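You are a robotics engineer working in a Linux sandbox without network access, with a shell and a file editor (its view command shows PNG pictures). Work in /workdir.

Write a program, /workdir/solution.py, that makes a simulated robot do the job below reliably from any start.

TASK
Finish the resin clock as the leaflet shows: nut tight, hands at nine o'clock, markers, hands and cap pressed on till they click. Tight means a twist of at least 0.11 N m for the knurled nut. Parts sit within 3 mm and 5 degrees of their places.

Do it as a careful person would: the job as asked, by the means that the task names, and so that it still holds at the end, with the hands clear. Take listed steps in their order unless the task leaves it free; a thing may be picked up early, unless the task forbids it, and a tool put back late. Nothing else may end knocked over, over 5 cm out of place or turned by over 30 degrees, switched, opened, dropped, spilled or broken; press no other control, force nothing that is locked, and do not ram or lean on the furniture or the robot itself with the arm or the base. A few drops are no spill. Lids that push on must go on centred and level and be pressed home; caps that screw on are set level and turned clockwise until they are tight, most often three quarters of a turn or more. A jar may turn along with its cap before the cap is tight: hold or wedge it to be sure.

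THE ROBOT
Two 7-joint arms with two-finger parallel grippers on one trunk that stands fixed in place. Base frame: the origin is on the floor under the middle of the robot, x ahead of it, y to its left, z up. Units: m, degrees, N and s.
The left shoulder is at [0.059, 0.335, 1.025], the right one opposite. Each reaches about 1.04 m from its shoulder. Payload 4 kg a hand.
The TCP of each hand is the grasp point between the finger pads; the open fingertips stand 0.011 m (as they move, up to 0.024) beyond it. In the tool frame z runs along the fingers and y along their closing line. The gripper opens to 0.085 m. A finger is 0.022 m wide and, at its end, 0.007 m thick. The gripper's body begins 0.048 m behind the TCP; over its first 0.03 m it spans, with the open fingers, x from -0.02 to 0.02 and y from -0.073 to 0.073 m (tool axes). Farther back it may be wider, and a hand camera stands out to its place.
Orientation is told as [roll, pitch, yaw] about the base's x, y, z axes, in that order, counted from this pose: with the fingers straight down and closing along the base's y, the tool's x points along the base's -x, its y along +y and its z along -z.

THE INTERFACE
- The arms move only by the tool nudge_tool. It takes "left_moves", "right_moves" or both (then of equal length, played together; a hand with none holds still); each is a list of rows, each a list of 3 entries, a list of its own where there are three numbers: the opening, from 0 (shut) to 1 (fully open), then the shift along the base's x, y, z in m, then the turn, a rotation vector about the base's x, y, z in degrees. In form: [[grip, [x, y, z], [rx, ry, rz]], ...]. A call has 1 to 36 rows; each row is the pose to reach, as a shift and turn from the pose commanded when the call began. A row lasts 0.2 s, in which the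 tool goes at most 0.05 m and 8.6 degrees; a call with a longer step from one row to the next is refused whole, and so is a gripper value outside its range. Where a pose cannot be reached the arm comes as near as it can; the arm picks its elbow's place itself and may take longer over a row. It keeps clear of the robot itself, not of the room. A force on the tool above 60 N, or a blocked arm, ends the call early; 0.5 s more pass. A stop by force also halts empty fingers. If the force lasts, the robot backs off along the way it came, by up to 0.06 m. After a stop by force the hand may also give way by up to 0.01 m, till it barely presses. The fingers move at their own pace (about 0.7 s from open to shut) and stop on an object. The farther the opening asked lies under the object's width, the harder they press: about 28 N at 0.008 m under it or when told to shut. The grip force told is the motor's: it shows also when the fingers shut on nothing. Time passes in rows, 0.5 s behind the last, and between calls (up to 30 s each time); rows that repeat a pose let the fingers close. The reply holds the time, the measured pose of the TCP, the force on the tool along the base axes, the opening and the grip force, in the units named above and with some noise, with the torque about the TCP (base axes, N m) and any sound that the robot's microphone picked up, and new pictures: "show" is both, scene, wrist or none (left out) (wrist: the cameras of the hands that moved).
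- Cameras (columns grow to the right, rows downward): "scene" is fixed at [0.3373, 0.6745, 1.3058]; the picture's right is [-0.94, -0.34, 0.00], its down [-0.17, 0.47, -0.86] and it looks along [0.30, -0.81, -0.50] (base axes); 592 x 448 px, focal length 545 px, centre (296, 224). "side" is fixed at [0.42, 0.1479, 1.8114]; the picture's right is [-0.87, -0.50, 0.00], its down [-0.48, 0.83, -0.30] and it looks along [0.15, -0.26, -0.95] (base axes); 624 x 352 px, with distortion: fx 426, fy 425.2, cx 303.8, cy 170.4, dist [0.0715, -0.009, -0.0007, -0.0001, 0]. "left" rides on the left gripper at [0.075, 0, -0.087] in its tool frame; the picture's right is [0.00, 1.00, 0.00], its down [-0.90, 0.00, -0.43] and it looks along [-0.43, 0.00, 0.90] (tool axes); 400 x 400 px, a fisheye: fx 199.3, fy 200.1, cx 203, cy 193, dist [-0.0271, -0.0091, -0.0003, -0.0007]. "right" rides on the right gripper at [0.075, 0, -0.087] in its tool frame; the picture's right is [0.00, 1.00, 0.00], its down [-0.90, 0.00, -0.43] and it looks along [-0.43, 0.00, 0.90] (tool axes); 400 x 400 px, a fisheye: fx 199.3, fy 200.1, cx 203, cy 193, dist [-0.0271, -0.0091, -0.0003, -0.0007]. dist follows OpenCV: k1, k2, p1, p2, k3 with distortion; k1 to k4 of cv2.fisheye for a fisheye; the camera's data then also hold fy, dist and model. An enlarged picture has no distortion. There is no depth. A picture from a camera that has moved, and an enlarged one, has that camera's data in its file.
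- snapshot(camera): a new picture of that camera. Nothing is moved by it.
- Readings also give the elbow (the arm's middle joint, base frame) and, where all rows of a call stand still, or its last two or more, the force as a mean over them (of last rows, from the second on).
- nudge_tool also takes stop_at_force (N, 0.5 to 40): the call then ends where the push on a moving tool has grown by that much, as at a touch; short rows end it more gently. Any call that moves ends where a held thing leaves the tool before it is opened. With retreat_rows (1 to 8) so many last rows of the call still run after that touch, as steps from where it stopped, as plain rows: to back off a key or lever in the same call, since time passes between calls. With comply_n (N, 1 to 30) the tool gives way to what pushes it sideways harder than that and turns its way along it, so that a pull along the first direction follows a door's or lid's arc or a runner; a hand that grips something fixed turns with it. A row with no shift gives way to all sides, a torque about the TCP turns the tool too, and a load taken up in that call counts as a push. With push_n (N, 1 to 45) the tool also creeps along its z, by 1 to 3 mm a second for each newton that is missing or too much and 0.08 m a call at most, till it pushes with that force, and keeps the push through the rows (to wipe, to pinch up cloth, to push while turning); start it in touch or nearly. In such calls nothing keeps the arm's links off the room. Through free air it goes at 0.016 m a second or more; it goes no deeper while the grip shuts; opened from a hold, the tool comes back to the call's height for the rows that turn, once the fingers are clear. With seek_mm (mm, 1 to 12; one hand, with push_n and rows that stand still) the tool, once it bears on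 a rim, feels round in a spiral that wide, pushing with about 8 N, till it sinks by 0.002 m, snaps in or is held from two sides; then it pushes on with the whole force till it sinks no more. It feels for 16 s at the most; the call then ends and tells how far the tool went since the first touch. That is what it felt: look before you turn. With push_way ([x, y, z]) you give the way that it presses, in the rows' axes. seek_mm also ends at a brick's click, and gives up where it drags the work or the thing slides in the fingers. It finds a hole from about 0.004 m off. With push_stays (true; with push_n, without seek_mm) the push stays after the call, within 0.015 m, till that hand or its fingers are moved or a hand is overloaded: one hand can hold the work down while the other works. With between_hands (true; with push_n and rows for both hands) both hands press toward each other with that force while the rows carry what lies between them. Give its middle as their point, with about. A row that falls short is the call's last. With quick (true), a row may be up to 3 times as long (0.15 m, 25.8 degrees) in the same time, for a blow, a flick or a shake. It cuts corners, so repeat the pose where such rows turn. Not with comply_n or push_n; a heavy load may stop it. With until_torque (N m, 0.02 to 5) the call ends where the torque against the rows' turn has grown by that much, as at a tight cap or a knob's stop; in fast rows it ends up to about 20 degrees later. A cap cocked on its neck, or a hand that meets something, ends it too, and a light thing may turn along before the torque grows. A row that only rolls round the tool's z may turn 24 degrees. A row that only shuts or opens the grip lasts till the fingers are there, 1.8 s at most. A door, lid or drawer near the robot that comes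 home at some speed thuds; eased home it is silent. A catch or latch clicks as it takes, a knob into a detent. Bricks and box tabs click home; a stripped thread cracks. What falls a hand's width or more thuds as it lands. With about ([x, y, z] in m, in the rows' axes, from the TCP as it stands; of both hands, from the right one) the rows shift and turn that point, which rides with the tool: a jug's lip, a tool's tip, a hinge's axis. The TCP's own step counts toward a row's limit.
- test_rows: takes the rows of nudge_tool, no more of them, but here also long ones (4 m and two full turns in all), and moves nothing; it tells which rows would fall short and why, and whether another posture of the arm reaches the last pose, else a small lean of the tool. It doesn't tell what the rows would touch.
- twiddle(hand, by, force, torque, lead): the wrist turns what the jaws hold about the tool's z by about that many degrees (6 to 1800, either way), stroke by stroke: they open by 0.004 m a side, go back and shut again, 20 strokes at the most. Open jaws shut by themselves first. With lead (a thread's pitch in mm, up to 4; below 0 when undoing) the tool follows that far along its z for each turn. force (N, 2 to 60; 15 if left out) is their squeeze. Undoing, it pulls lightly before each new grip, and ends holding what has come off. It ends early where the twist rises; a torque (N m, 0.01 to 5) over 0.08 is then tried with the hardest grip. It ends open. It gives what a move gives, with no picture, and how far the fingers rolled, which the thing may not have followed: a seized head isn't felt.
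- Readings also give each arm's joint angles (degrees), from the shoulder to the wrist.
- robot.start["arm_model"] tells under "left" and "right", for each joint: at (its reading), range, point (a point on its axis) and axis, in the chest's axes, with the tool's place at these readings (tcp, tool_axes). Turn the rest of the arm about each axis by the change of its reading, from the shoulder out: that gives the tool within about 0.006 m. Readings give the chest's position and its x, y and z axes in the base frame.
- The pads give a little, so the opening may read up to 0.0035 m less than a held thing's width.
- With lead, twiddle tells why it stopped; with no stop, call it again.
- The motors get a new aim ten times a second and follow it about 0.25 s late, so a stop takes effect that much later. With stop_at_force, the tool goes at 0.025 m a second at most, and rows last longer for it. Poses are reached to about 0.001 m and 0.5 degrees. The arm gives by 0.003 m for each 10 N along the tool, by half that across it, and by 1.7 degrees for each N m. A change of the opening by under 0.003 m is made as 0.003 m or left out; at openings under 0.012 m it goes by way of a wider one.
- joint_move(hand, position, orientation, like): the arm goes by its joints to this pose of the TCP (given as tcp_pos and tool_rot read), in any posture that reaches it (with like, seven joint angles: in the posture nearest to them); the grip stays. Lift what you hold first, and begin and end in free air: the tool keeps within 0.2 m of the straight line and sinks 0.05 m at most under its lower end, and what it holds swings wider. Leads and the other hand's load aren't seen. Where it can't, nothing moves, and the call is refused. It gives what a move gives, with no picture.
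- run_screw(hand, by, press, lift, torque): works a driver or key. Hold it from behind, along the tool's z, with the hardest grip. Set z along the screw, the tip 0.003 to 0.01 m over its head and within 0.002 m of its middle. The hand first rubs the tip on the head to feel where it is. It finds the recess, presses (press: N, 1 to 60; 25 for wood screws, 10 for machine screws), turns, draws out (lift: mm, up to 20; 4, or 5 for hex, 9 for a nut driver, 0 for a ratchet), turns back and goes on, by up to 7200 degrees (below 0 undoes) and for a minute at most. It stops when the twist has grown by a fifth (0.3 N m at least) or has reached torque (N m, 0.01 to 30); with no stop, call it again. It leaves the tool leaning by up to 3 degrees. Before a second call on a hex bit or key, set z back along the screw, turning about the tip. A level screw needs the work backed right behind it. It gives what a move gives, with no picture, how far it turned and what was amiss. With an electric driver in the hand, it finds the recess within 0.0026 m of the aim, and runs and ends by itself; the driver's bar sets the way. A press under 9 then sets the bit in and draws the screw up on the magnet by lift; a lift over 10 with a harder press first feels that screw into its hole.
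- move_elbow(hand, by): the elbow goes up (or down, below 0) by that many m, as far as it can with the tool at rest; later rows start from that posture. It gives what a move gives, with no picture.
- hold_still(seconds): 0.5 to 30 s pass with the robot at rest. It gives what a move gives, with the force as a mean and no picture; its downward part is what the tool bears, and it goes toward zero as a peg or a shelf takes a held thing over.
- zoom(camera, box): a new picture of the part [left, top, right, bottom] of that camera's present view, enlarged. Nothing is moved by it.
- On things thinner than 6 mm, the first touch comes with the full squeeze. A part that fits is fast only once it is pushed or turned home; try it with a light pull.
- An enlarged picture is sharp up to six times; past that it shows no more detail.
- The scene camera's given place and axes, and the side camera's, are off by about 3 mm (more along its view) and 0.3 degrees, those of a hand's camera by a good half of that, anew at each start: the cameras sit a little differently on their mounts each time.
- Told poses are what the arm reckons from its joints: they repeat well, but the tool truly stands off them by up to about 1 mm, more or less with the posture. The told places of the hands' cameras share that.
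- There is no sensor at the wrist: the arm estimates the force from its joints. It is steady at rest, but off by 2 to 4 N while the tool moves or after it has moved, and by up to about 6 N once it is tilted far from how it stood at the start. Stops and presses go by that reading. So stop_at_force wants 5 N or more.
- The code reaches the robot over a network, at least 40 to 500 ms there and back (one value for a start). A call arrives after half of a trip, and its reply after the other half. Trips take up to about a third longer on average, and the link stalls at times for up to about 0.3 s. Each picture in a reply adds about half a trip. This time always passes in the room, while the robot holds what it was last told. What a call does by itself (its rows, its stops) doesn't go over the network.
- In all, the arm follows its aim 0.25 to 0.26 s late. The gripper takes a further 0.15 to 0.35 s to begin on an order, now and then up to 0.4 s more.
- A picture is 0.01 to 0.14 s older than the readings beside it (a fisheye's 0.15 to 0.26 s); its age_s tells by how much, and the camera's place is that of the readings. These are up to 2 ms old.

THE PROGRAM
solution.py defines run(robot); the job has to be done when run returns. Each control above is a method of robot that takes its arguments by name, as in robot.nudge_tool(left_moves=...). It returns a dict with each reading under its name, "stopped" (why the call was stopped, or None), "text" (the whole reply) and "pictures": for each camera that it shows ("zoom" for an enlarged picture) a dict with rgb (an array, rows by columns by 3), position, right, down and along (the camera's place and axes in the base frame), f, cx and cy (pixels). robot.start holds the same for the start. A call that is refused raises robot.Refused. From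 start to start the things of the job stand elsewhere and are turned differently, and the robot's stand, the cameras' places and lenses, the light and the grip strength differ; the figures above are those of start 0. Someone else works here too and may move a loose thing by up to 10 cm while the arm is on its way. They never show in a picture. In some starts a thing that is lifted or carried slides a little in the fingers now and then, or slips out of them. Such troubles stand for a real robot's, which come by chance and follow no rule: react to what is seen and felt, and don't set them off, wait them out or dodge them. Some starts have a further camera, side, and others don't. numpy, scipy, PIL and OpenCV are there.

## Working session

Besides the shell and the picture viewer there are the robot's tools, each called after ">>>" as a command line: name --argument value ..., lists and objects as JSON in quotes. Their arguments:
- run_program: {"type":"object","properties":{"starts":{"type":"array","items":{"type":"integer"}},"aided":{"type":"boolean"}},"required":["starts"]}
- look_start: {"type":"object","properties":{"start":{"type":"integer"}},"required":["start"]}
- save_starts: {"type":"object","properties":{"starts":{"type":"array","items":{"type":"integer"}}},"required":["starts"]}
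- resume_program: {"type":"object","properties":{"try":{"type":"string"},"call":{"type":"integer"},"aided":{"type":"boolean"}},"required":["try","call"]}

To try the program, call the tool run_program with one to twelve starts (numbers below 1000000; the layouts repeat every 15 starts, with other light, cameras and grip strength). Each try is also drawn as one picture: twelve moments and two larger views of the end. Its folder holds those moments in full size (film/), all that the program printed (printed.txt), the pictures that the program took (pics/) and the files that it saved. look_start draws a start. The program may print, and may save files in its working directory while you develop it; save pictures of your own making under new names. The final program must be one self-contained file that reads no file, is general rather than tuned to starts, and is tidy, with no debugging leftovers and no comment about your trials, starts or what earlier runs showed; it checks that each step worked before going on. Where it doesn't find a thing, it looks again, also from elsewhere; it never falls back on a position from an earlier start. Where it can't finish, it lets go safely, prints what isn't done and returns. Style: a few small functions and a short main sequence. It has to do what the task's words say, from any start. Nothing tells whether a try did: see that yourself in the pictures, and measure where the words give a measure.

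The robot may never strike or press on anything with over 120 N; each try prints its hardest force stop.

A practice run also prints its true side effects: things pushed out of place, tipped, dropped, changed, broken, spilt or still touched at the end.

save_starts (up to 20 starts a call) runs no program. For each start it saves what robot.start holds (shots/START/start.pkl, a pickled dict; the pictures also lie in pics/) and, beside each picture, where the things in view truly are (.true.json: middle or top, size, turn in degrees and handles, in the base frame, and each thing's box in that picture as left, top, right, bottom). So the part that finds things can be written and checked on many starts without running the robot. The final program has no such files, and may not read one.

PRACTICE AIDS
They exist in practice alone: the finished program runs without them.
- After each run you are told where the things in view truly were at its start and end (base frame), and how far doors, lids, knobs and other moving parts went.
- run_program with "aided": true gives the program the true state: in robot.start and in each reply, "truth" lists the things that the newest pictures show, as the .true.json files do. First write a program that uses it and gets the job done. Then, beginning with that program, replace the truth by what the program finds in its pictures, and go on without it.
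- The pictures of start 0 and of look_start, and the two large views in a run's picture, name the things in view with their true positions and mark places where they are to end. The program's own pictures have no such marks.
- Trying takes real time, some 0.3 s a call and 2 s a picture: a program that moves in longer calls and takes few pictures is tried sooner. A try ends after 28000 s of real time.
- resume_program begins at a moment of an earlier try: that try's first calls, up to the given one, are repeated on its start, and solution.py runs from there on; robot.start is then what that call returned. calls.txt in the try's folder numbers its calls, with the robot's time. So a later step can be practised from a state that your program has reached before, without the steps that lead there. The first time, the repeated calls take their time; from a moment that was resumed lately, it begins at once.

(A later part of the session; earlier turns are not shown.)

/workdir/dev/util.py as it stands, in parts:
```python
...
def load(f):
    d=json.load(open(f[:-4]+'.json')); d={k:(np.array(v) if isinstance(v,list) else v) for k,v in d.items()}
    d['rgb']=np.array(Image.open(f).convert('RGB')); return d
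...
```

```bash
cd /workdir && ls -la . dev runs && cat dev/lib0.py
```

```text
.:
total 52
drwxr-xr-x  7 agent agent 4096 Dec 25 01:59 .
drwxr-xr-x 22 root  root  4096 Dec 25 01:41 ..
drwxr-xr-x  2 agent agent 4096 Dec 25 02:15 dev
drwxr-xr-x  2 agent agent 4096 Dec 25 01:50 pics
drwxr-xr-x 14 agent agent 4096 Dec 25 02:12 runs
-rw-r--r--  1 agent agent  455 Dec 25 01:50 sheet.py
drwxr-xr-x 17 agent agent 4096 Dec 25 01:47 shots
-rw-r--r--  1 agent agent 9981 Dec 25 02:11 solution.py
drwxr-xr-x  3 agent agent 4096 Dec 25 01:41 start0
-rw-r--r--  1 agent agent  729 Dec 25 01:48 tab.py

dev:
total 48
drwxr-xr-x 2 agent agent 4096 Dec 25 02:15 .
drwxr-xr-x 7 agent agent 4096 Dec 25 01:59 ..
-rw-r--r-- 1 agent agent 1054 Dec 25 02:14 X.pkl
-rw-r--r-- 1 agent agent 2882 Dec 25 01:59 cal.py
-rw-r--r-- 1 agent agent 2275 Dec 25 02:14 cal2.py
-rw-r--r-- 1 agent agent 3270 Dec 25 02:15 cal3.py
-rw-r--r-- 1 agent agent 1192 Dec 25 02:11 e.py
-rw-r--r-- 1 agent agent 3829 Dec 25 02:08 fit0.py
-rw-r--r-- 1 agent agent 4960 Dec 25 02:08 lib0.py
-rw-r--r-- 1 agent agent  558 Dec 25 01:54 show.py
-rw-r--r-- 1 agent agent 1595 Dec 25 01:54 util.py

runs:
total 56
drwxr-xr-x 14 agent agent 4096 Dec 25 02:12 .
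drwxr-xr-x  7 agent agent 4096 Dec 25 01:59 ..
drwxr-xr-x  3 agent agent 4096 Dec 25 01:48 002_start1
drwxr-xr-x  4 agent agent 4096 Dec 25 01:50 003_start0
drwxr-xr-x  4 agent agent 4096 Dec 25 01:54 004_start0
drwxr-xr-x  4 agent agent 4096 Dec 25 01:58 005_start0
drwxr-xr-x  4 agent agent 4096 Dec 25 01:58 005_start3
drwxr-xr-x  4 agent agent 4096 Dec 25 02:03 006_start0
drwxr-xr-x  4 agent agent 4096 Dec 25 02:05 007_start0
drwxr-xr-x  4 agent agent 4096 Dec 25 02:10 008_start0
drwxr-xr-x  4 agent agent 4096 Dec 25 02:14 009_start0
drwxr-xr-x  4 agent agent 4096 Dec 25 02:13 009_start4
drwxr-xr-x  4 agent agent 4096 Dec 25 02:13 009_start8
drwxr-xr-x  4 agent agent 4096 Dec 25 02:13 009_start9
import numpy as np, cv2, pickle, time
from scipy.spatial.transform import Rotation as Rot
R0=np.diag([-1.,1,-1])
def unit(v):
    v=np.asarray(v,float); return v/np.linalg.norm(v)
def toolR(az,lean,roll=0):
    """lean toward azimuth az; roll 0: camera behind/below; 180: camera ahead/on top"""
    return Rot.from_euler('z',az,degrees=True).as_matrix()@Rot.from_euler('y',-lean,degrees=True).as_matrix()@R0@Rot.from_euler('z',roll,degrees=True).as_matrix()
def project(pic,P):
    Q=(np.atleast_2d(P)-pic['position'])@np.array([pic['right'],pic['down'],pic['along']]).T
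    if pic.get('model')=='fisheye':
        r=np.hypot(Q[:,0],Q[:,1]); th=np.arctan2(r,Q[:,2]); k=pic['dist']
        s=th*(1+k[0]*th**2+k[1]*th**4+k[2]*th**6+k[3]*th**8)/np.maximum(r,1e-9)
        return np.c_[pic['f']*Q[:,0]*s+pic['cx'],pic['fy']*Q[:,1]*s+pic['cy']]
    return np.c_[pic['f']*Q[:,0]/Q[:,2]+pic['cx'],pic.get('fy',pic['f'])*Q[:,1]/Q[:,2]+pic['cy']]
class Hand:
    def __init__(s,robot,name):
        s.robot,s.n=robot,name; s.fix=np.zeros(6); s.r=robot.start; s.g=min(1,robot.start[name+'_grip_width']/0.085)
        pic=robot.snapshot(camera=name)['pictures'][name]
        s.lens={k:pic[k] for k in('f','fy','cx','cy','dist','model')}
        s.cp=s.R.T@(pic['position']-s.p); s.cR=s.R.T@np.array([pic['right'],pic['down'],pic['along']]).T
    @property
    def p(s): return np.array(s.r[s.n+'_tcp_pos'])
    @property
    def R(s): return Rot.from_euler('xyz',s.r[s.n+'_tool_rot'],degrees=True).as_matrix()@R0
    @property
    def F(s): return np.array(s.r[s.n+'_contact_force'])
    @property
    def w(s): return s.r[s.n+'_grip_width']
    def rows(s,rows,**k):
        s.r=s.robot.nudge_tool(**{s.n+'_moves':[[float(g),list(map(float,d)),list(map(float,v))] for g,d,v in rows]},**k); s.g=rows[-1][0]
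        return s.r
    def go(s,p,R=None,g=None,step=0.04,hold=1,**k):
        g=s.g if g is None else g
        d=np.array(p)-s.p; rv=np.zeros(3) if R is None else Rot.from_matrix(R@s.R.T).as_rotvec(degrees=True)
        n=int(max(1,np.ceil(np.linalg.norm(d)/step),np.ceil(np.linalg.norm(rv)/8)))
        rows=[[g,d*(i+1)/n,rv*(i+1)/n] for i in range(n)]
        return s.rows(rows+[rows[-1]]*hold,**k)
    def jump(s,p,R,like=None):
        k={} if like is None else dict(like=list(map(float,like)))
        s.r=s.robot.joint_move(hand=s.n,position=list(map(float,p)),orientation=list(map(float,Rot.from_matrix(R@R0.T).as_euler('xyz',degrees=True))),**k)
    def grip(s,w): return s.rows([[w/0.085,[0,0,0],[0,0,0]]])
    def cam(s):
        C=s.R@s.cR
        return dict(s.lens,position=s.p+s.R@s.cp,right=C[:,0],down=C[:,1],along=C[:,2])
    def zoom(s,P,half):
        c=s.cam(); u=project(c,P)[0]; h=max(20,half/np.linalg.norm(P-c['position'])*c['f'])
        b=[int(max(0,u[0]-h)),int(max(0,u[1]-h)),int(min(400,u[0]+h)),int(min(400,u[1]+h))]
        pic=s.robot.zoom(camera=s.n,box=b)['pictures']['zoom']; pic['R']=s.R; pic['p']=s.p; pic['w']=s.w
        x=s.fix; pic['position']=pic['position']+s.R@x[:3]; M=s.R@Rot.from_rotvec(x[3:6]).as_matrix()@s.R.T
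        for k in('right','down','along'): pic[k]=M@pic[k]
        return pic
    def say(s,t=''):
        r=s.r;n=s.n
        log(t,'t',r['t'],'p',r[n+'_tcp_pos'],'rot',r[n+'_tool_rot'],'F',r[n+'_contact_force'],'T',r[n+'_ft_torque'],'w',r[n+'_grip_width'],'ff',r[n+'_finger_force'],[l[:60] for l in r['text'].split('\n') if not l.startswith(('left_','right_','chest','t:','left joints','right joints'))])
class Arm:
    def __init__(s,start,name):
        m=start['arm_model'][name]; c=np.array(start['chest position']); A=np.array(start['chest axes']).T
        s.at=np.array(m['at']); s.rng=np.array(m['range']); s.pt=c+np.array(m['point'])@A.T; s.ax=np.array(m['axis'])@A.T
        s.ax/=np.linalg.norm(s.ax,axis=1)[:,None]
        s.tcp=c+A@m['tcp']; s.R=A@np.array(m['tool_axes']).T
    def fk(s,q):
        Rs=Rot.from_rotvec(s.ax*np.radians(np.array(q)-s.at)[:,None]).as_matrix()
        R=np.eye(3);t=np.zeros(3);P=[];X=[]
        for i in range(7):
            P.append(R@s.pt[i]+t);X.append(R@s.ax[i])
            t=t+R@(s.pt[i]-Rs[i]@s.pt[i]);R=R@Rs[i]
        return R@s.tcp+t,R@s.R,np.array(P),np.array(X)
    def ik(s,p,R,q,n=40):
        q=np.array(q,float)
        for i in range(n):
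            p1,R1,P,X=s.fk(q)
            e=np.r_[p-p1,0.3*Rot.from_matrix(R@R1.T).as_rotvec()]
            if np.linalg.norm(e)<2e-4: break
            J=np.r_[np.cross(X,p1-P).T,0.3*X.T]
            dq=np.degrees(J.T@np.linalg.solve(J@J.T+1e-4*np.eye(6),e))
            q+=dq*min(1,15/np.abs(dq).max()); q[3]=max(q[3],2)
        return q,np.linalg.norm(e)

def log(*a):
    with open('log.txt','a') as f: print(*a,file=f)
def truth(robot,name,near,cam='side'):
    r=robot.snapshot(camera=cam); T=[t for t in r.get('truth',[]) if t['name']==name]
    t=min(T,key=lambda t:np.linalg.norm(np.array(t['centre'])-near)) if T else None
    return t and (t['centre'],t['yaw'],t['tilt'],t['foot_top_z'])
```

```bash
cd /workdir && cat dev/fit0.py dev/util.py dev/show.py && cat dev/e.py
```

```text
MM=1e-3
UP=np.array([0,0,1.])
# cylinders (radius, bottom, top, fillet of top rim), rings (radius, height, facing)
PARTS={'white':([(7,0,11,2),(2.8,-7.7,0,0)],[]),'brass':([(10,0,12,2),(4,-8,0,0)],[]),
 'nut':([(10.2,-4,4,0.5)],[(4.5,4,1),(4.5,-4,-1)]),'disc':([(21,-2.5,2.5,0.5)],[(4.5,2.5,1)]),'washer':([(12.5,-1,1,0.3)],[(4.5,1,1)]),
 'cap':([(7,-4,4,2)],[])}
def frame(axis):
    a=unit(axis); e=unit(np.cross(a,[0,1,0] if abs(a[1])<0.9 else [1,0,0])); return e,np.cross(a,e),a
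def outline(part,o,axis,eye,step=1.0):
    cyl,rings=PARTS[part] if isinstance(part,str) else part
    a=unit(axis); v=(eye-o)/MM; sc=v@a; rad=v-sc*a; rho=np.linalg.norm(rad); e1=rad/rho; B=np.array([e1,np.cross(a,e1),a]); E=np.array([rho,0,sc])
    X=[];M=[]
    def arc(r,s,f,p0,p1,sign):
        n=max(2,int((p1-p0)*r/step)); ph=p0+(np.arange(n)+0.5)*(p1-p0)/n
        N=np.c_[np.cos(ph),np.sin(ph),0*ph]; P=N*(r-f)+[0,0,s-sign*f]
        m=np.cross(np.c_[-N[:,1],N[:,0],0*ph],E-P); m/=np.linalg.norm(m,axis=1)[:,None]
        m*=np.sign((m*(N+[0,0,sign])).sum(1))[:,None]; X.append(P+f*m);M.append(m)
    for r,s0,s1,f in cyl:
        al=np.arccos(min(1,r/rho))
        for s,ff,sign in((s1,f,1),(s0,0,-1)):
            if (sc-s)*sign>0: arc(r,s,ff,al,2*np.pi-al,sign)
            elif al>0: arc(r,s,ff,-al,al,sign)
        n=int((s1-f-s0)*rho/np.linalg.norm(E)/step+0.5)
        if al>0 and n:
            for sg in(1,-1):
                m=np.array([np.cos(al),sg*np.sin(al),0]); X.append(r*m+np.outer(s0+(np.arange(n)+0.5)*(s1-f-s0)/n,UP));M.append(np.tile(m,(n,1)))
    for r,s,sign in rings:
        if (sc-s)*sign>0.2*rho: arc(r,s,0,0,2*np.pi,sign)
    X=np.vstack(X);M=np.vstack(M)
    D=E-X;D/=np.linalg.norm(D,axis=1)[:,None]
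    Q=(X+0.2*M)[:,None]+D[:,None]*np.arange(-30,30,0.7)[None,:,None]; rr=np.hypot(Q[...,0],Q[...,1]); front=np.arange(-30,30,0.7)>0.3
    hid=np.zeros(len(X),bool)
    for r,s0,s1,f in cyl: hid|=((rr<r-f*0.3)&(Q[...,2]>s0)&(Q[...,2]<s1-f*0.5)&front).any(1)
    return o+X[~hid]@B*MM,M[~hid]@B
def features(pic):
    if 'feat' not in pic:
        l=np.log(cv2.GaussianBlur(pic['rgb'].astype(np.float32),(0,0),1.0)+20)
        pic['feat']=np.dstack([l.mean(2),1.5*(l[...,0]-l[...,2]),1.5*(l[...,1]-(l[...,0]+l[...,2])/2)])
    return pic['feat']
def sample(img,U):
    U=U.astype(np.float32); return cv2.remap(img,U[...,0],U[...,1],cv2.INTER_LINEAR,borderMode=cv2.BORDER_REPLICATE)
def offsets(pic,X,M,reach):
    ts=np.linspace(-reach,reach,41); U=project(pic,(X[:,None]+M[:,None]*ts[None,:,None]).reshape(-1,3)).reshape(len(X),41,2)
    F=sample(features(pic),U); px=np.linalg.norm(U[:,-1]-U[:,0],axis=1)/40
    G=np.linalg.norm(F[:,2:]-F[:,:-2],axis=2)/(2*px[:,None]); t=ts[1:-1]
    k=(G*np.exp(-(t/reach)**2)).argmax(1); top=G[np.arange(len(X)),k]
    W=np.maximum(G-0.6*top[:,None],0)*(np.abs(t-t[k][:,None])*px[:,None]/(ts[1]-ts[0])<3)
    return (W*t).sum(1)/(W.sum(1)+1e-9),top
def refine(model,pics,o,a,sig,reaches=(2,1.5,1,1,0.7,0.7)):
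    o0,a0=o,a; w0=np.zeros(3)
    for reach in reaches:
        J=[];r=[];w=[]
        for p in pics:
            X,M=model(o,a,p['position']); d,s=offsets(p,X,M,reach*MM)
            J.append(np.c_[M,np.cross(X-o,M)]);r.append(d);w.append(s**2/(s**2+0.02**2))
        J=np.vstack(J);r=np.concatenate(r);w=np.concatenate(w)
        x=np.zeros(6);P=(0.3*MM/np.array(sig))**2
        for i in range(4):
            ww=w/(1+((r-J@x)/(0.25*reach*MM))**2)
            x=np.linalg.solve((J.T*ww)@J+np.diag(P),J.T@(ww*r)-P*np.r_[o-o0,w0])
        o=o+x[:3];w0=w0+x[3:];a=Rot.from_rotvec(w0).apply(a0)
    return o,a,float(np.mean(w*np.exp(-((r-J@x)/(0.35*MM))**2)))
def draw(pic,X):
    im=cv2.resize(pic['rgb'],None,fx=2,fy=2,interpolation=cv2.INTER_CUBIC)
    for u in project(pic,X)*2+0.5: cv2.circle(im,tuple(int(round(k)) for k in u),1,(0,255,0),-1)
    return im
import sys; sys.path.insert(0,'/workdir/dev')
from lib0 import *
import json
from PIL import Image
def load(f):
    d=json.load(open(f[:-4]+'.json')); d={k:(np.array(v) if isinstance(v,list) else v) for k,v in d.items()}
    d['rgb']=np.array(Image.open(f).convert('RGB')); return d
def ray(pic,u):
    u=np.atleast_2d(u).astype(float)
    x=(u[:,0]-pic['cx'])/pic['f']; y=(u[:,1]-pic['cy'])/pic.get('fy',pic['f'])
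    d=np.c_[x,y,np.ones(len(x))]@np.array([pic['right'],pic['down'],pic['along']])
    return d/np.linalg.norm(d,axis=1)[:,None]
def onplane(pic,u,z):
    d=ray(pic,u); return pic['position']+d*((z-pic['position'][2])/d[:,2])[:,None]
def tri(pics,us):
    A=np.zeros((3,3));b=np.zeros(3)
    for p,u in zip(pics,us):
        d=ray(p,u)[0];M=np.eye(3)-np.outer(d,d);A+=M;b+=M@p['position']
    return np.linalg.solve(A,b)
def ortho(pic,x0,x1,y0,y1,z,res,grid=0.01):
    X,Y=np.meshgrid(np.arange(x1,x0,-res),np.arange(y1,y0,-res),indexing='ij')
    u=project(pic,np.c_[X.ravel(),Y.ravel(),np.full(X.size,z)]).astype(np.float32).reshape(*X.shape,2)
    im=cv2.remap(pic['rgb'],u[...,0],u[...,1],cv2.INTER_CUBIC)
    if grid:
        for x in np.arange(np.ceil(x0/grid)*grid,x1,grid):
            r=int(round((x1-x)/res)); cv2.line(im,(0,r),(8,r),(255,0,255)); cv2.putText(im,'%.3f'%x,(10,r+4),0,0.35,(255,0,255))
        for y in np.arange(np.ceil(y0/grid)*grid,y1,grid):
            c=int(round((y1-y)/res)); cv2.line(im,(c,0),(c,8),(255,0,255)); cv2.putText(im,'%.2f'%y,(c-14,20),0,0.35,(255,0,255))
    return im
def save(im,f='/workdir/pics/a.png'): Image.fromarray(im).save(f)
import sys,pickle
from PIL import Image, ImageDraw
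f,cols,sz=sys.argv[1],int(sys.argv[2]),int(sys.argv[3])
d=pickle.load(open(f,'rb')); ks=sys.argv[4:] or [k for k in d if isinstance(d[k],dict) and 'rgb' in d[k]]
rows=(len(ks)+cols-1)//cols
W=Image.new('RGB',(cols*sz,rows*sz))
for i,k in enumerate(ks):
    im=Image.fromarray(d[k]['rgb']); s=sz/max(im.size); im=im.resize((int(im.size[0]*s),int(im.size[1]*s)),Image.LANCZOS)
    ImageDraw.Draw(im).text((3,3),str(k),fill=(255,0,255))
    W.paste(im,((i%cols)*sz,(i//cols)*sz))
W.save('/workdir/pics/a.png')
def run(robot):
    L,R=Hand(robot,'left'),Hand(robot,'right')
    out={}
    disc=[t for t in robot.start['truth'] if t['name']=='centre disc'][0]['centre']
    C=np.array([0.73,disc[1]-0.21,0.774])
    for H,O,sg in((R,L,-1),(L,R,1)):
        O.go([0.45,-sg*0.42,1.05])
        H.go([0.6,C[1]+sg*0.2,0.92],toolR(0,0,-sg*90));H.go([0.58,C[1]+sg*0.16,0.83],toolR(0,0,180))
        for w in(0.085,0.05,0.016):
            H.grip(w);ws=[robot.hold_still(seconds=0.5)[H.n+'_grip_width'] for i in range(3)];log(H.n,w,H.w,ws)
            for j,y in enumerate([-1,1] if w>0.03 else [0]):
                out[H.n[0]+'f%d_%d'%(w*1000,j)]=H.zoom(H.p+H.R@[0,y*w/2,0.012],0.022)
        H.grip(0.085)
        for i,(x,y,z,az,lean,roll) in enumerate([(0.62,0.05,0.92,0,10,180),(0.65,0.05,0.9,0,10,90),(0.67,0.05,0.9,0,10,20),(0.65,0.05,0.9,0,10,150),(0.65,0.05,0.9,0,10,270),(0.68,0.0,0.88,0,50,180),(0.65,0.0,0.9,-90,45,90),(0.66,-0.08,0.88,-60,50,120),(0.64,0.02,0.88,0,15,180)]):
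            H.go([x,C[1]+sg*y,z],toolR(az*sg,lean,-sg*roll if i not in (6,7) else -sg*(roll+90 if i==6 else 180))); H.say('v%d'%i)
            out[H.n[0]+'v%d'%i]=H.zoom(C,0.125)
    pickle.dump(out,open('out.pkl','wb'))
```

```bash
cd /workdir && cat dev/cal.py dev/cal3.py; cat tab.py
```

```text
import sys; sys.path.insert(0,'/workdir/dev')
from util import *
from scipy.optimize import least_squares
from scipy.ndimage import map_coordinates as mc
def holes(x,y,z,yaw,r=0.11):
    a=yaw-np.arange(12)*np.pi/6
    return np.c_[x+r*np.cos(a),y+r*np.sin(a),np.full(12,z)]
def circ(c,r,n=24):
    a=np.arange(n)*2*np.pi/n; return c+r*np.c_[np.cos(a),np.sin(a),0*a]
def find(p,c,r):
    g=np.log(cv2.GaussianBlur(p['rgb'].astype(np.float32),(0,0),0.8).max(2)+15)
    ui=project(p,circ(c,r*0.7));uo=project(p,circ(c,r*1.35));u=project(p,c)[0]
    if u.min()<15 or u.max()>385: return None
    def sc(D): return (mc(g,(uo[None]+D[:,None])[...,::-1].transpose(2,0,1),order=1)-mc(g,(ui[None]+D[:,None])[...,::-1].transpose(2,0,1),order=1))
    D=np.mgrid[-10:10.1:0.5,-10:10.1:0.5].reshape(2,-1).T; s=sc(D); s=np.minimum(s,1.0).mean(1); d=D[s.argmax()]
    if s.max()<0.5: return None
    u1=u+d; e=project(p,circ(c,r))-u; ts=np.linspace(0.5,1.5,41)
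    g=cv2.GaussianBlur(p['rgb'].astype(np.float32),(0,0),0.6).max(2)
    for it in range(2):
        pr=mc(g,(u1+e[:,None]*ts[None,:,None])[...,::-1].transpose(2,0,1),order=3); gr=np.maximum(np.diff(pr,axis=1),0)**3
        t=(gr*(ts[1:]+ts[:-1])/2).sum(1)/(gr.sum(1)+1e-9)
        n=e/np.linalg.norm(e,axis=1)[:,None]**2
        sol=np.linalg.lstsq(np.c_[n,np.ones(len(n))],t-1,rcond=None)[0]; u1=u1+sol[:2]
    return u1,r*(1+sol[2])
def moved(p,x):
    q=dict(p); q['position']=p['position']+p['R']@x[:3]; M=p['R']@Rot.from_rotvec(x[3:6]).as_matrix()@p['R'].T
    for k in('right','down','along'): q[k]=M@p[k]
    return q
if __name__=='__main__':
  for f,y0 in(('005_start0',-0.13),('005_start3',0.02)):
    d=pickle.load(open(f'/workdir/runs/{f}/out.pkl','rb'))
    for h in 'lr':
        obs=[];rad={}
        for i in range(7):
            p=d[f'{h}v{i}']
            for j,c in enumerate(holes(0.735,y0,0.77,0)):
                o=find(p,c,0.004 if j%3==0 else 0.003)
                if o: obs.append((p,j,o[0],i)); rad.setdefault(j%3==0,[]).append(o[1])
        def res(x):
            H=holes(*x[6:11]); return np.concatenate([project(moved(p,x),H[j])[0]-u for p,j,u,i in obs]+[x[:3]*100,x[3:6]*50])
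        s=least_squares(res,np.r_[np.zeros(6),0.735,y0,0.77,0,0.11],loss='soft_l1',f_scale=0.3,x_scale=0.001)
        x=s.x;print(f,h,len(obs),'t',(x[:3]*1000).round(2),'r',np.degrees(x[3:6]).round(2),'dial',x[6:9].round(4),np.degrees(x[9]).round(2),x[10].round(4),'med',np.median(abs(s.fun)).round(2),{k:np.median(v).round(4) for k,v in rad.items()})
        for i in range(7):
            o=[(p,j,u) for p,j,u,k in obs if k==i]
            if len(o)>4:
                s2=least_squares(lambda y:np.concatenate([project(moved(p,x),holes(*y,x[10])[j])[0]-u for p,j,u in o]),x[6:10],loss='soft_l1',f_scale=0.3,x_scale=0.001)
                print('   ',i,len(o),((s2.x-x[6:10])*1000).round(2),np.median(abs(s2.fun)).round(2))
from cal import *
exec(open('/workdir/dev/fit0.py').read())
def pads(p,tip,dw,hw=11,rc=3.5,t=6.5):
    w=p['w']*500+dw; X=[];M=[]; E=p['R'].T@(p['position']-p['p'])/MM
    for sg in(1,-1):
        ph=np.linspace(0,np.pi/2,5)
        pts=[([x,sg*w,tip],[1,0,0]) for x in np.arange(-hw+rc,hw-rc-1,1.0)]+[([-hw,sg*w,z],[0,0,1]) for z in np.arange(tip-rc-8,tip-rc,1.0)]
        al=np.radians(31)
        pts+=[([hw-rc+rc*np.cos(al),sg*(w+y),tip-rc+rc*np.sin(al)],[0,1,0]) for y in np.arange(0.7,t-0.5,0.35)]
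        for P,T in pts: X.append(P);M.append(unit(np.cross(T,E-P)))
    X=p['p']+np.array(X)@p['R'].T*MM;M=np.array(M)@p['R'].T;u=project(p,X);k=(u>10).all(1)&(u<390).all(1)
    return X[k],M[k]
TIP={85:11.0,50:21.0,16:24.0,40:22.3,14:24.0}
def fingercal(ps,tips,dw):
    x=np.zeros(6)
    for reach in(4,3,1.5,0.7,0.5):
        J=[];r=[];K=[]
        for k,p in ps.items():
            q=moved(p,x);X,M=pads(q,tips[k[0]],dw);d,s=offsets(q,X,M,reach*MM)
            J.append(-np.c_[M@p['R'],np.cross(X-q['position'],M)@p['R']]);r.append(d);K+=[k]*len(d)
        J=np.vstack(J);r=np.concatenate(r);P=(0.3*MM/np.array([0.01]*3+[0.002]*3))**2;y=np.zeros(6)
        for i in range(5):
            w=1/(1+((r-J@y)/(0.25*reach*MM))**2);y=np.linalg.solve((J.T*w)@J+np.diag(P),J.T@(w*r)-P*x)
        x=x+y
    return x,r-J@y
D={s:pickle.load(open(f'/workdir/runs/009_start{s}/out.pkl','rb')) for s in(0,4,8,9)}
# exact tool pose from the camera
for s,d in D.items():
    for h in 'lr':
        ks=[k for k in d if k[0]==h];C=lambda p:np.array([p['right'],p['down'],p['along']]).T
        cR=Rot.from_matrix([d[k]['R'].T@C(d[k]) for k in ks]).mean().as_matrix();cp=np.mean([d[k]['R'].T@(d[k]['position']-d[k]['p']) for k in ks],0)
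        if s in(0,4):print(cp.round(5),Rot.from_matrix(cR).as_euler('xyz',degrees=True).round(2))
        for k in ks: d[k]['R']=Rot.from_matrix(C(d[k])@cR.T).as_matrix();d[k]['p']=d[k]['position']-d[k]['R']@cp
PS={(s,h):{(int(k[2:4]),k[-1]):p for k,p in d.items() if k[:2]==h+'f'} for s,d in D.items() for h in 'lr'}
def total(v):
    tips={85:v[0],50:v[1],16:24};return np.concatenate([np.clip(fingercal(ps,tips,v[2])[1],-3e-4,3e-4)[:300] for ps in PS.values()])*1000
from scipy.optimize import minimize
r=minimize(lambda v:np.mean(total(v)**2),[11,21,-0.2],method='Nelder-Mead',options=dict(maxfev=40,initial_simplex=[[11,21,-0.2],[11.3,21,-0.2],[11,21.3,-0.2],[11,21,-0.4]]));print(r.x,r.fun**0.5)
v=r.x;X0=pickle.load(open('X.pkl','rb'));XF={}
for (s,h),ps in PS.items():
    x,res=fingercal(ps,{85:v[0],50:v[1],16:24},v[2]);XF[s,h]=x
    y0={0:-0.13,4:-0.08,8:-0.13,9:-0.08}[s];E=[]
    for i in range(9):
        p=moved(D[s][f'{h}v{i}'],x)
        o=[(j,find(p,c,0.004 if j%3==0 else 0.003)) for j,c in enumerate(holes(0.73,y0,0.774,0,0.108))];o=[(j,u[0]) for j,u in o if u]
        if len(o)>4:
            s2=least_squares(lambda y:np.concatenate([project(p,holes(*y,0.108)[j])[0]-u for j,u in o]),[0.73,y0,0.774,0],loss='soft_l1',f_scale=0.3,x_scale=0.001);E.append(s2.x-[0.73,y0,0.774,0])
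    print(s,h,(x[:3]*1000).round(2),np.degrees(x[3:]).round(2),'mv',(X0[s,h][:3]*1000).round(2),np.degrees(X0[s,h][3:6]).round(2),len(E),'dial',(np.mean(E,0)*1000).round(1),(np.std(E,0)*1000).round(1))
print(np.mean(list(XF.values()),0)*1000)
import json,glob,pickle
for s in range(15):
    th={}
    for f in glob.glob(f'shots/{s}/pics/*.true.json'):
        for t in json.load(open(f))['things']:
            th[(t['name'],tuple(t['centre']))]=t
    st=pickle.load(open(f'shots/{s}/start.pkl','rb'))
    print('== start',s,list(st['pictures']),st['left_tcp_pos'],st['right_tcp_pos'],st['chest position'], st['pictures']['scene']['position'], st['pictures']['left']['rgb'].shape, st['pictures']['left']['f'], st['pictures']['left'].get('model'))
    for k in sorted(th): 
        t=th[k]; print('   ',t['name'],t['centre'],t['size'],t['yaw'],t['tilt'],t['foot_top_z'], {a:b for a,b in t.items() if a not in('name','centre','size','yaw','tilt','foot_top_z','box')} or '')
```

```bash
cd /workdir && python3 dev/show.py runs/004_start0/out.pkl 5 320 && python3 -c "
import pickle
d=pickle.load(open('runs/004_start0/out.pkl','rb')); print(list(d))"; python3 tab.py | awk '{ $1=$1; print }' | cut -c1-110 | grep -v 'hour hand\|washer' | head -120
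```

```text
['dial', 'shaft2', 'cap', 'hour', 'min', 'brass', 'brassl', 'rack', 'disc', 'washer', 'white', 'wrack', 'nut', 'nut2', 'g1']
== start 0 ['scene', 'right', 'left', 'side'] [0.4336, 0.1527, 1.052] [0.4574, -0.2935, 1.0654] [-0.0001, 0.00
brass marker [0.527, -0.411, 0.75] [0.02, 0.02, 0.02] 78.0 92 [0.738, 0.762]
brass marker [0.599, -0.509, 0.762] [0.02, 0.02, 0.02] -171.0 0 [0.752, 0.772]
brass marker [0.603, -0.321, 0.762] [0.02, 0.02, 0.02] 97.0 0 [0.752, 0.772]
brass marker [0.626, -0.579, 0.75] [0.02, 0.02, 0.02] 168.0 0 [0.74, 0.76]
centre disc [0.785, 0.08, 0.762] [0.042, 0.04, 0.005] -90.0 0 [0.76, 0.765]
knurled nut [0.769, 0.28, 0.75] [0.021, 0.02, 0.008] -3.0 90 [0.736, 0.764]
white marker [0.555, 0.103, 0.759] [0.014, 0.014, 0.019] -16.0 92 [0.75, 0.767]
white marker [0.557, 0.07, 0.759] [0.014, 0.014, 0.019] 84.0 92 [0.75, 0.767]
white marker [0.59, 0.243, 0.759] [0.014, 0.014, 0.019] 70.0 92 [0.75, 0.767]
white marker [0.606, 0.18, 0.759] [0.014, 0.014, 0.019] 42.0 92 [0.75, 0.767]
white marker [0.664, 0.213, 0.759] [0.014, 0.014, 0.019] 54.0 92 [0.75, 0.767]
white marker [0.695, 0.075, 0.765] [0.014, 0.014, 0.019] -90.0 0 [0.756, 0.775]
white marker [0.695, 0.125, 0.765] [0.014, 0.014, 0.019] -90.0 0 [0.756, 0.775]
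white marker [0.741, 0.158, 0.759] [0.014, 0.014, 0.019] 72.0 92 [0.75, 0.767]
== start 1 ['scene', 'right', 'left', 'side'] [0.5169, 0.1672, 1.0016] [0.4939, -0.2262, 1.004] [-0.0001, -0.0
brass marker [0.562, -0.379, 0.762] [0.02, 0.02, 0.02] -127.0 0 [0.752, 0.772]
brass marker [0.563, -0.319, 0.762] [0.02, 0.02, 0.02] 143.0 0 [0.752, 0.772]
brass marker [0.589, -0.451, 0.762] [0.02, 0.02, 0.02] 115.0 0 [0.752, 0.772]
brass marker [0.641, -0.553, 0.75] [0.02, 0.02, 0.02] 177.0 92 [0.736, 0.764]
centre disc [0.785, 0.08, 0.762] [0.042, 0.04, 0.005] -90.0 0 [0.76, 0.765]
knurled nut [0.765, 0.212, 0.756] [0.021, 0.02, 0.008] 146.0 0 [0.752, 0.76]
white marker [0.583, 0.093, 0.759] [0.014, 0.014, 0.019] 23.0 92 [0.752, 0.766]
white marker [0.63, 0.225, 0.765] [0.014, 0.014, 0.019] -90.0 0 [0.756, 0.775]
white marker [0.65, 0.051, 0.759] [0.014, 0.014, 0.019] 63.0 92 [0.752, 0.766]
white marker [0.657, 0.193, 0.759] [0.014, 0.014, 0.019] -137.0 92 [0.752, 0.766]
white marker [0.695, 0.075, 0.765] [0.014, 0.014, 0.019] -90.0 0 [0.756, 0.775]
white marker [0.716, 0.109, 0.759] [0.014, 0.014, 0.019] 68.0 92 [0.752, 0.766]
white marker [0.723, 0.236, 0.759] [0.014, 0.014, 0.019] -154.0 92 [0.752, 0.766]
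white marker [0.747, 0.159, 0.759] [0.014, 0.014, 0.019] -8.0 92 [0.752, 0.766]
== start 2 ['scene', 'right', 'left', 'side'] [0.434, 0.1531, 1.0883] [0.4664, -0.2785, 1.0339] [0.0, 0.0001, 
brass marker [0.506, -0.368, 0.75] [0.02, 0.02, 0.02] 167.0 180 [0.74, 0.76]
brass marker [0.575, -0.325, 0.762] [0.02, 0.02, 0.02] -131.0 0 [0.752, 0.772]
brass marker [0.578, -0.441, 0.762] [0.02, 0.02, 0.02] -34.0 0 [0.752, 0.772]
brass marker [0.591, -0.491, 0.762] [0.02, 0.02, 0.02] 67.0 0 [0.752, 0.772]
centre disc [0.785, 0.08, 0.762] [0.042, 0.04, 0.005] -90.0 0 [0.76, 0.765]
knurled nut [0.745, 0.193, 0.756] [0.021, 0.02, 0.008] 90.0 0 [0.752, 0.76]
white marker [0.562, 0.115, 0.759] [0.014, 0.014, 0.019] 155.0 92 [0.752, 0.766]
white marker [0.574, 0.295, 0.747] [0.014, 0.014, 0.019] 129.0 92 [0.738, 0.755]
white marker [0.584, 0.058, 0.759] [0.014, 0.014, 0.019] -162.0 92 [0.752, 0.766]
white marker [0.63, 0.175, 0.765] [0.014, 0.014, 0.019] -90.0 0 [0.756, 0.775]
white marker [0.661, 0.284, 0.749] [0.014, 0.014, 0.019] -40.0 180 [0.74, 0.759]
white marker [0.695, 0.075, 0.765] [0.014, 0.014, 0.019] -90.0 0 [0.756, 0.775]
white marker [0.695, 0.175, 0.765] [0.014, 0.014, 0.019] -90.0 0 [0.756, 0.775]
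white marker [0.722, 0.145, 0.759] [0.014, 0.014, 0.019] 170.0 92 [0.752, 0.766]
== start 3 ['scene', 'right', 'left', 'side'] [0.4826, 0.25, 1.0621] [0.431, -0.1597, 1.0935] [-0.0, -0.0, 1.0
brass marker [0.574, -0.148, 0.762] [0.02, 0.02, 0.02] -21.0 0 [0.752, 0.772]
brass marker [0.589, -0.351, 0.762] [0.02, 0.02, 0.02] -151.0 0 [0.752, 0.772]
brass marker [0.601, -0.237, 0.762] [0.02, 0.02, 0.02] 92.0 0 [0.752, 0.772]
brass marker [0.655, -0.402, 0.75] [0.02, 0.02, 0.02] -29.0 0 [0.74, 0.76]
centre disc [0.785, 0.23, 0.762] [0.042, 0.04, 0.005] -90.0 0 [0.76, 0.765]
knurled nut [0.789, 0.443, 0.744] [0.021, 0.02, 0.008] 14.0 180 [0.74, 0.748]
white marker [0.536, 0.235, 0.749] [0.014, 0.014, 0.019] 99.0 180 [0.74, 0.759]
white marker [0.564, 0.302, 0.759] [0.014, 0.014, 0.019] -54.0 92 [0.752, 0.766]
white marker [0.591, 0.258, 0.759] [0.014, 0.014, 0.019] -52.0 92 [0.752, 0.766]
white marker [0.606, 0.398, 0.759] [0.014, 0.014, 0.019] -102.0 92 [0.752, 0.766]
white marker [0.654, 0.431, 0.747] [0.014, 0.014, 0.019] 46.0 92 [0.738, 0.755]
white marker [0.695, 0.225, 0.765] [0.014, 0.014, 0.019] -90.0 0 [0.756, 0.775]
white marker [0.695, 0.275, 0.765] [0.014, 0.014, 0.019] -90.0 0 [0.756, 0.775]
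white marker [0.737, 0.294, 0.759] [0.014, 0.014, 0.019] -168.0 92 [0.752, 0.766]
== start 4 ['scene', 'right', 'left', 'side'] [0.4376, 0.141, 1.1023] [0.4815, -0.2522, 1.0608] [-0.0001, 0.0,
brass marker [0.533, -0.396, 0.75] [0.02, 0.02, 0.02] 91.0 92 [0.736, 0.764]
brass marker [0.568, -0.306, 0.762] [0.02, 0.02, 0.02] -17.0 0 [0.752, 0.772]
brass marker [0.582, -0.363, 0.762] [0.02, 0.02, 0.02] -108.0 0 [0.752, 0.772]
brass marker [0.655, -0.256, 0.762] [0.02, 0.02, 0.02] 67.0 0 [0.752, 0.772]
centre disc [0.785, 0.13, 0.762] [0.042, 0.04, 0.005] -90.0 0 [0.76, 0.765]
knurled nut [0.785, 0.265, 0.756] [0.021, 0.02, 0.008] -90.0 0 [0.752, 0.76]
white marker [0.542, 0.137, 0.749] [0.014, 0.014, 0.019] -69.0 180 [0.74, 0.759]
white marker [0.584, 0.204, 0.759] [0.014, 0.014, 0.019] 8.0 92 [0.75, 0.767]
white marker [0.598, 0.241, 0.759] [0.014, 0.014, 0.019] -22.0 92 [0.75, 0.767]
white marker [0.665, 0.091, 0.759] [0.014, 0.014, 0.019] 31.0 92 [0.75, 0.767]
white marker [0.695, 0.125, 0.765] [0.014, 0.014, 0.019] -90.0 0 [0.756, 0.775]
white marker [0.695, 0.225, 0.765] [0.014, 0.014, 0.019] -90.0 0 [0.756, 0.775]
white marker [0.721, 0.171, 0.759] [0.014, 0.014, 0.019] -63.0 92 [0.75, 0.767]
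white marker [0.725, 0.278, 0.759] [0.014, 0.014, 0.019] 57.0 92 [0.75, 0.767]
== start 5 ['scene', 'right', 'left', 'side'] [0.4845, 0.2464, 1.0442] [0.477, -0.2603, 1.0709] [0.0001, 0.000
brass marker [0.531, -0.239, 0.75] [0.02, 0.02, 0.02] -135.0 0 [0.74, 0.76]
brass marker [0.563, -0.498, 0.75] [0.02, 0.02, 0.02] -176.0 92 [0.736, 0.764]
brass marker [0.604, -0.277, 0.762] [0.02, 0.02, 0.02] 83.0 0 [0.752, 0.772]
brass marker [0.653, -0.383, 0.762] [0.02, 0.02, 0.02] -170.0 0 [0.752, 0.772]
centre disc [0.785, 0.13, 0.762] [0.042, 0.04, 0.005] -90.0 0 [0.76, 0.765]
knurled nut [0.751, 0.39, 0.744] [0.021, 0.02, 0.008] 20.0 0 [0.74, 0.748]
white marker [0.572, 0.128, 0.759] [0.014, 0.014, 0.019] -66.0 92 [0.752, 0.766]
white marker [0.592, 0.194, 0.759] [0.014, 0.014, 0.019] -117.0 92 [0.752, 0.766]
white marker [0.61, 0.345, 0.749] [0.014, 0.014, 0.019] -24.0 180 [0.74, 0.759]
white marker [0.66, 0.24, 0.759] [0.014, 0.014, 0.019] 0.0 92 [0.752, 0.766]
white marker [0.695, 0.125, 0.765] [0.014, 0.014, 0.019] -90.0 0 [0.756, 0.775]
white marker [0.695, 0.175, 0.765] [0.014, 0.014, 0.019] -90.0 0 [0.756, 0.775]
white marker [0.749, 0.242, 0.759] [0.014, 0.014, 0.019] 2.0 92 [0.752, 0.766]
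white marker [0.759, 0.305, 0.759] [0.014, 0.014, 0.019] 101.0 92 [0.752, 0.766]
== start 6 ['scene', 'right', 'left', 'side'] [0.5185, 0.1622, 1.0005] [0.469, -0.2749, 1.0745] [-0.0, -0.0, 1
brass marker [0.557, -0.431, 0.762] [0.02, 0.02, 0.02] -110.0 0 [0.752, 0.772]
brass marker [0.56, -0.548, 0.762] [0.02, 0.02, 0.02] -132.0 0 [0.752, 0.772]
brass marker [0.568, -0.309, 0.762] [0.02, 0.02, 0.02] 61.0 0 [0.752, 0.772]
brass marker [0.573, -0.503, 0.762] [0.02, 0.02, 0.02] 175.0 0 [0.752, 0.772]
centre disc [0.785, 0.03, 0.762] [0.042, 0.04, 0.005] -90.0 0 [0.76, 0.765]
knurled nut [0.757, 0.196, 0.756] [0.021, 0.02, 0.008] -159.0 0 [0.752, 0.76]
white marker [0.535, -0.044, 0.749] [0.014, 0.014, 0.019] -102.0 180 [0.74, 0.759]
white marker [0.58, 0.203, 0.759] [0.014, 0.014, 0.019] 100.0 92 [0.75, 0.767]
white marker [0.604, 0.113, 0.759] [0.014, 0.014, 0.019] -94.0 92 [0.75, 0.767]
white marker [0.656, 0.04, 0.759] [0.014, 0.014, 0.019] -69.0 92 [0.749, 0.769]
white marker [0.665, 0.122, 0.759] [0.014, 0.014, 0.019] -61.0 92 [0.751, 0.767]
white marker [0.673, 0.063, 0.759] [0.014, 0.014, 0.019] 98.0 92 [0.749, 0.769]
white marker [0.695, 0.025, 0.765] [0.014, 0.014, 0.019] -90.0 0 [0.756, 0.775]
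white marker [0.695, 0.175, 0.765] [0.014, 0.014, 0.019] -90.0 0 [0.756, 0.775]
== start 7 ['scene', 'right', 'left', 'side'] [0.4461, 0.1124, 1.0785] [0.4679, -0.35, 1.0881] [-0.0, -0.0, 1.
brass marker [0.507, -0.358, 0.75] [0.02, 0.02, 0.02] -83.0 180 [0.74, 0.76]
brass marker [0.515, -0.425, 0.75] [0.02, 0.02, 0.02] 8.0 180 [0.74, 0.76]
brass marker [0.58, -0.627, 0.75] [0.02, 0.02, 0.02] -48.0 180 [0.74, 0.76]
brass marker [0.586, -0.482, 0.762] [0.02, 0.02, 0.02] 120.0 0 [0.752, 0.772]
centre disc [0.785, 0.03, 0.762] [0.042, 0.04, 0.005] -90.0 0 [0.76, 0.765]
knurled nut [0.78, 0.214, 0.756] [0.021, 0.02, 0.008] 154.0 0 [0.752, 0.76]
white marker [0.556, 0.114, 0.759] [0.014, 0.014, 0.019] -71.0 92 [0.752, 0.766]
white marker [0.563, 0.177, 0.759] [0.014, 0.014, 0.019] -9.0 92 [0.752, 0.766]
white marker [0.615, -0.025, 0.759] [0.014, 0.014, 0.019] 8.0 92 [0.752, 0.766]
white marker [0.63, 0.075, 0.765] [0.014, 0.014, 0.019] -90.0 0 [0.756, 0.775]
white marker [0.661, 0.046, 0.759] [0.014, 0.014, 0.019] 112.0 92 [0.752, 0.766]
white marker [0.695, 0.025, 0.765] [0.014, 0.014, 0.019] -90.0 0 [0.756, 0.775]
white marker [0.73, 0.17, 0.759] [0.014, 0.014, 0.019] -26.0 92 [0.752, 0.766]
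white marker [0.739, 0.113, 0.759] [0.014, 0.014, 0.019] -136.0 92 [0.752, 0.766]
```

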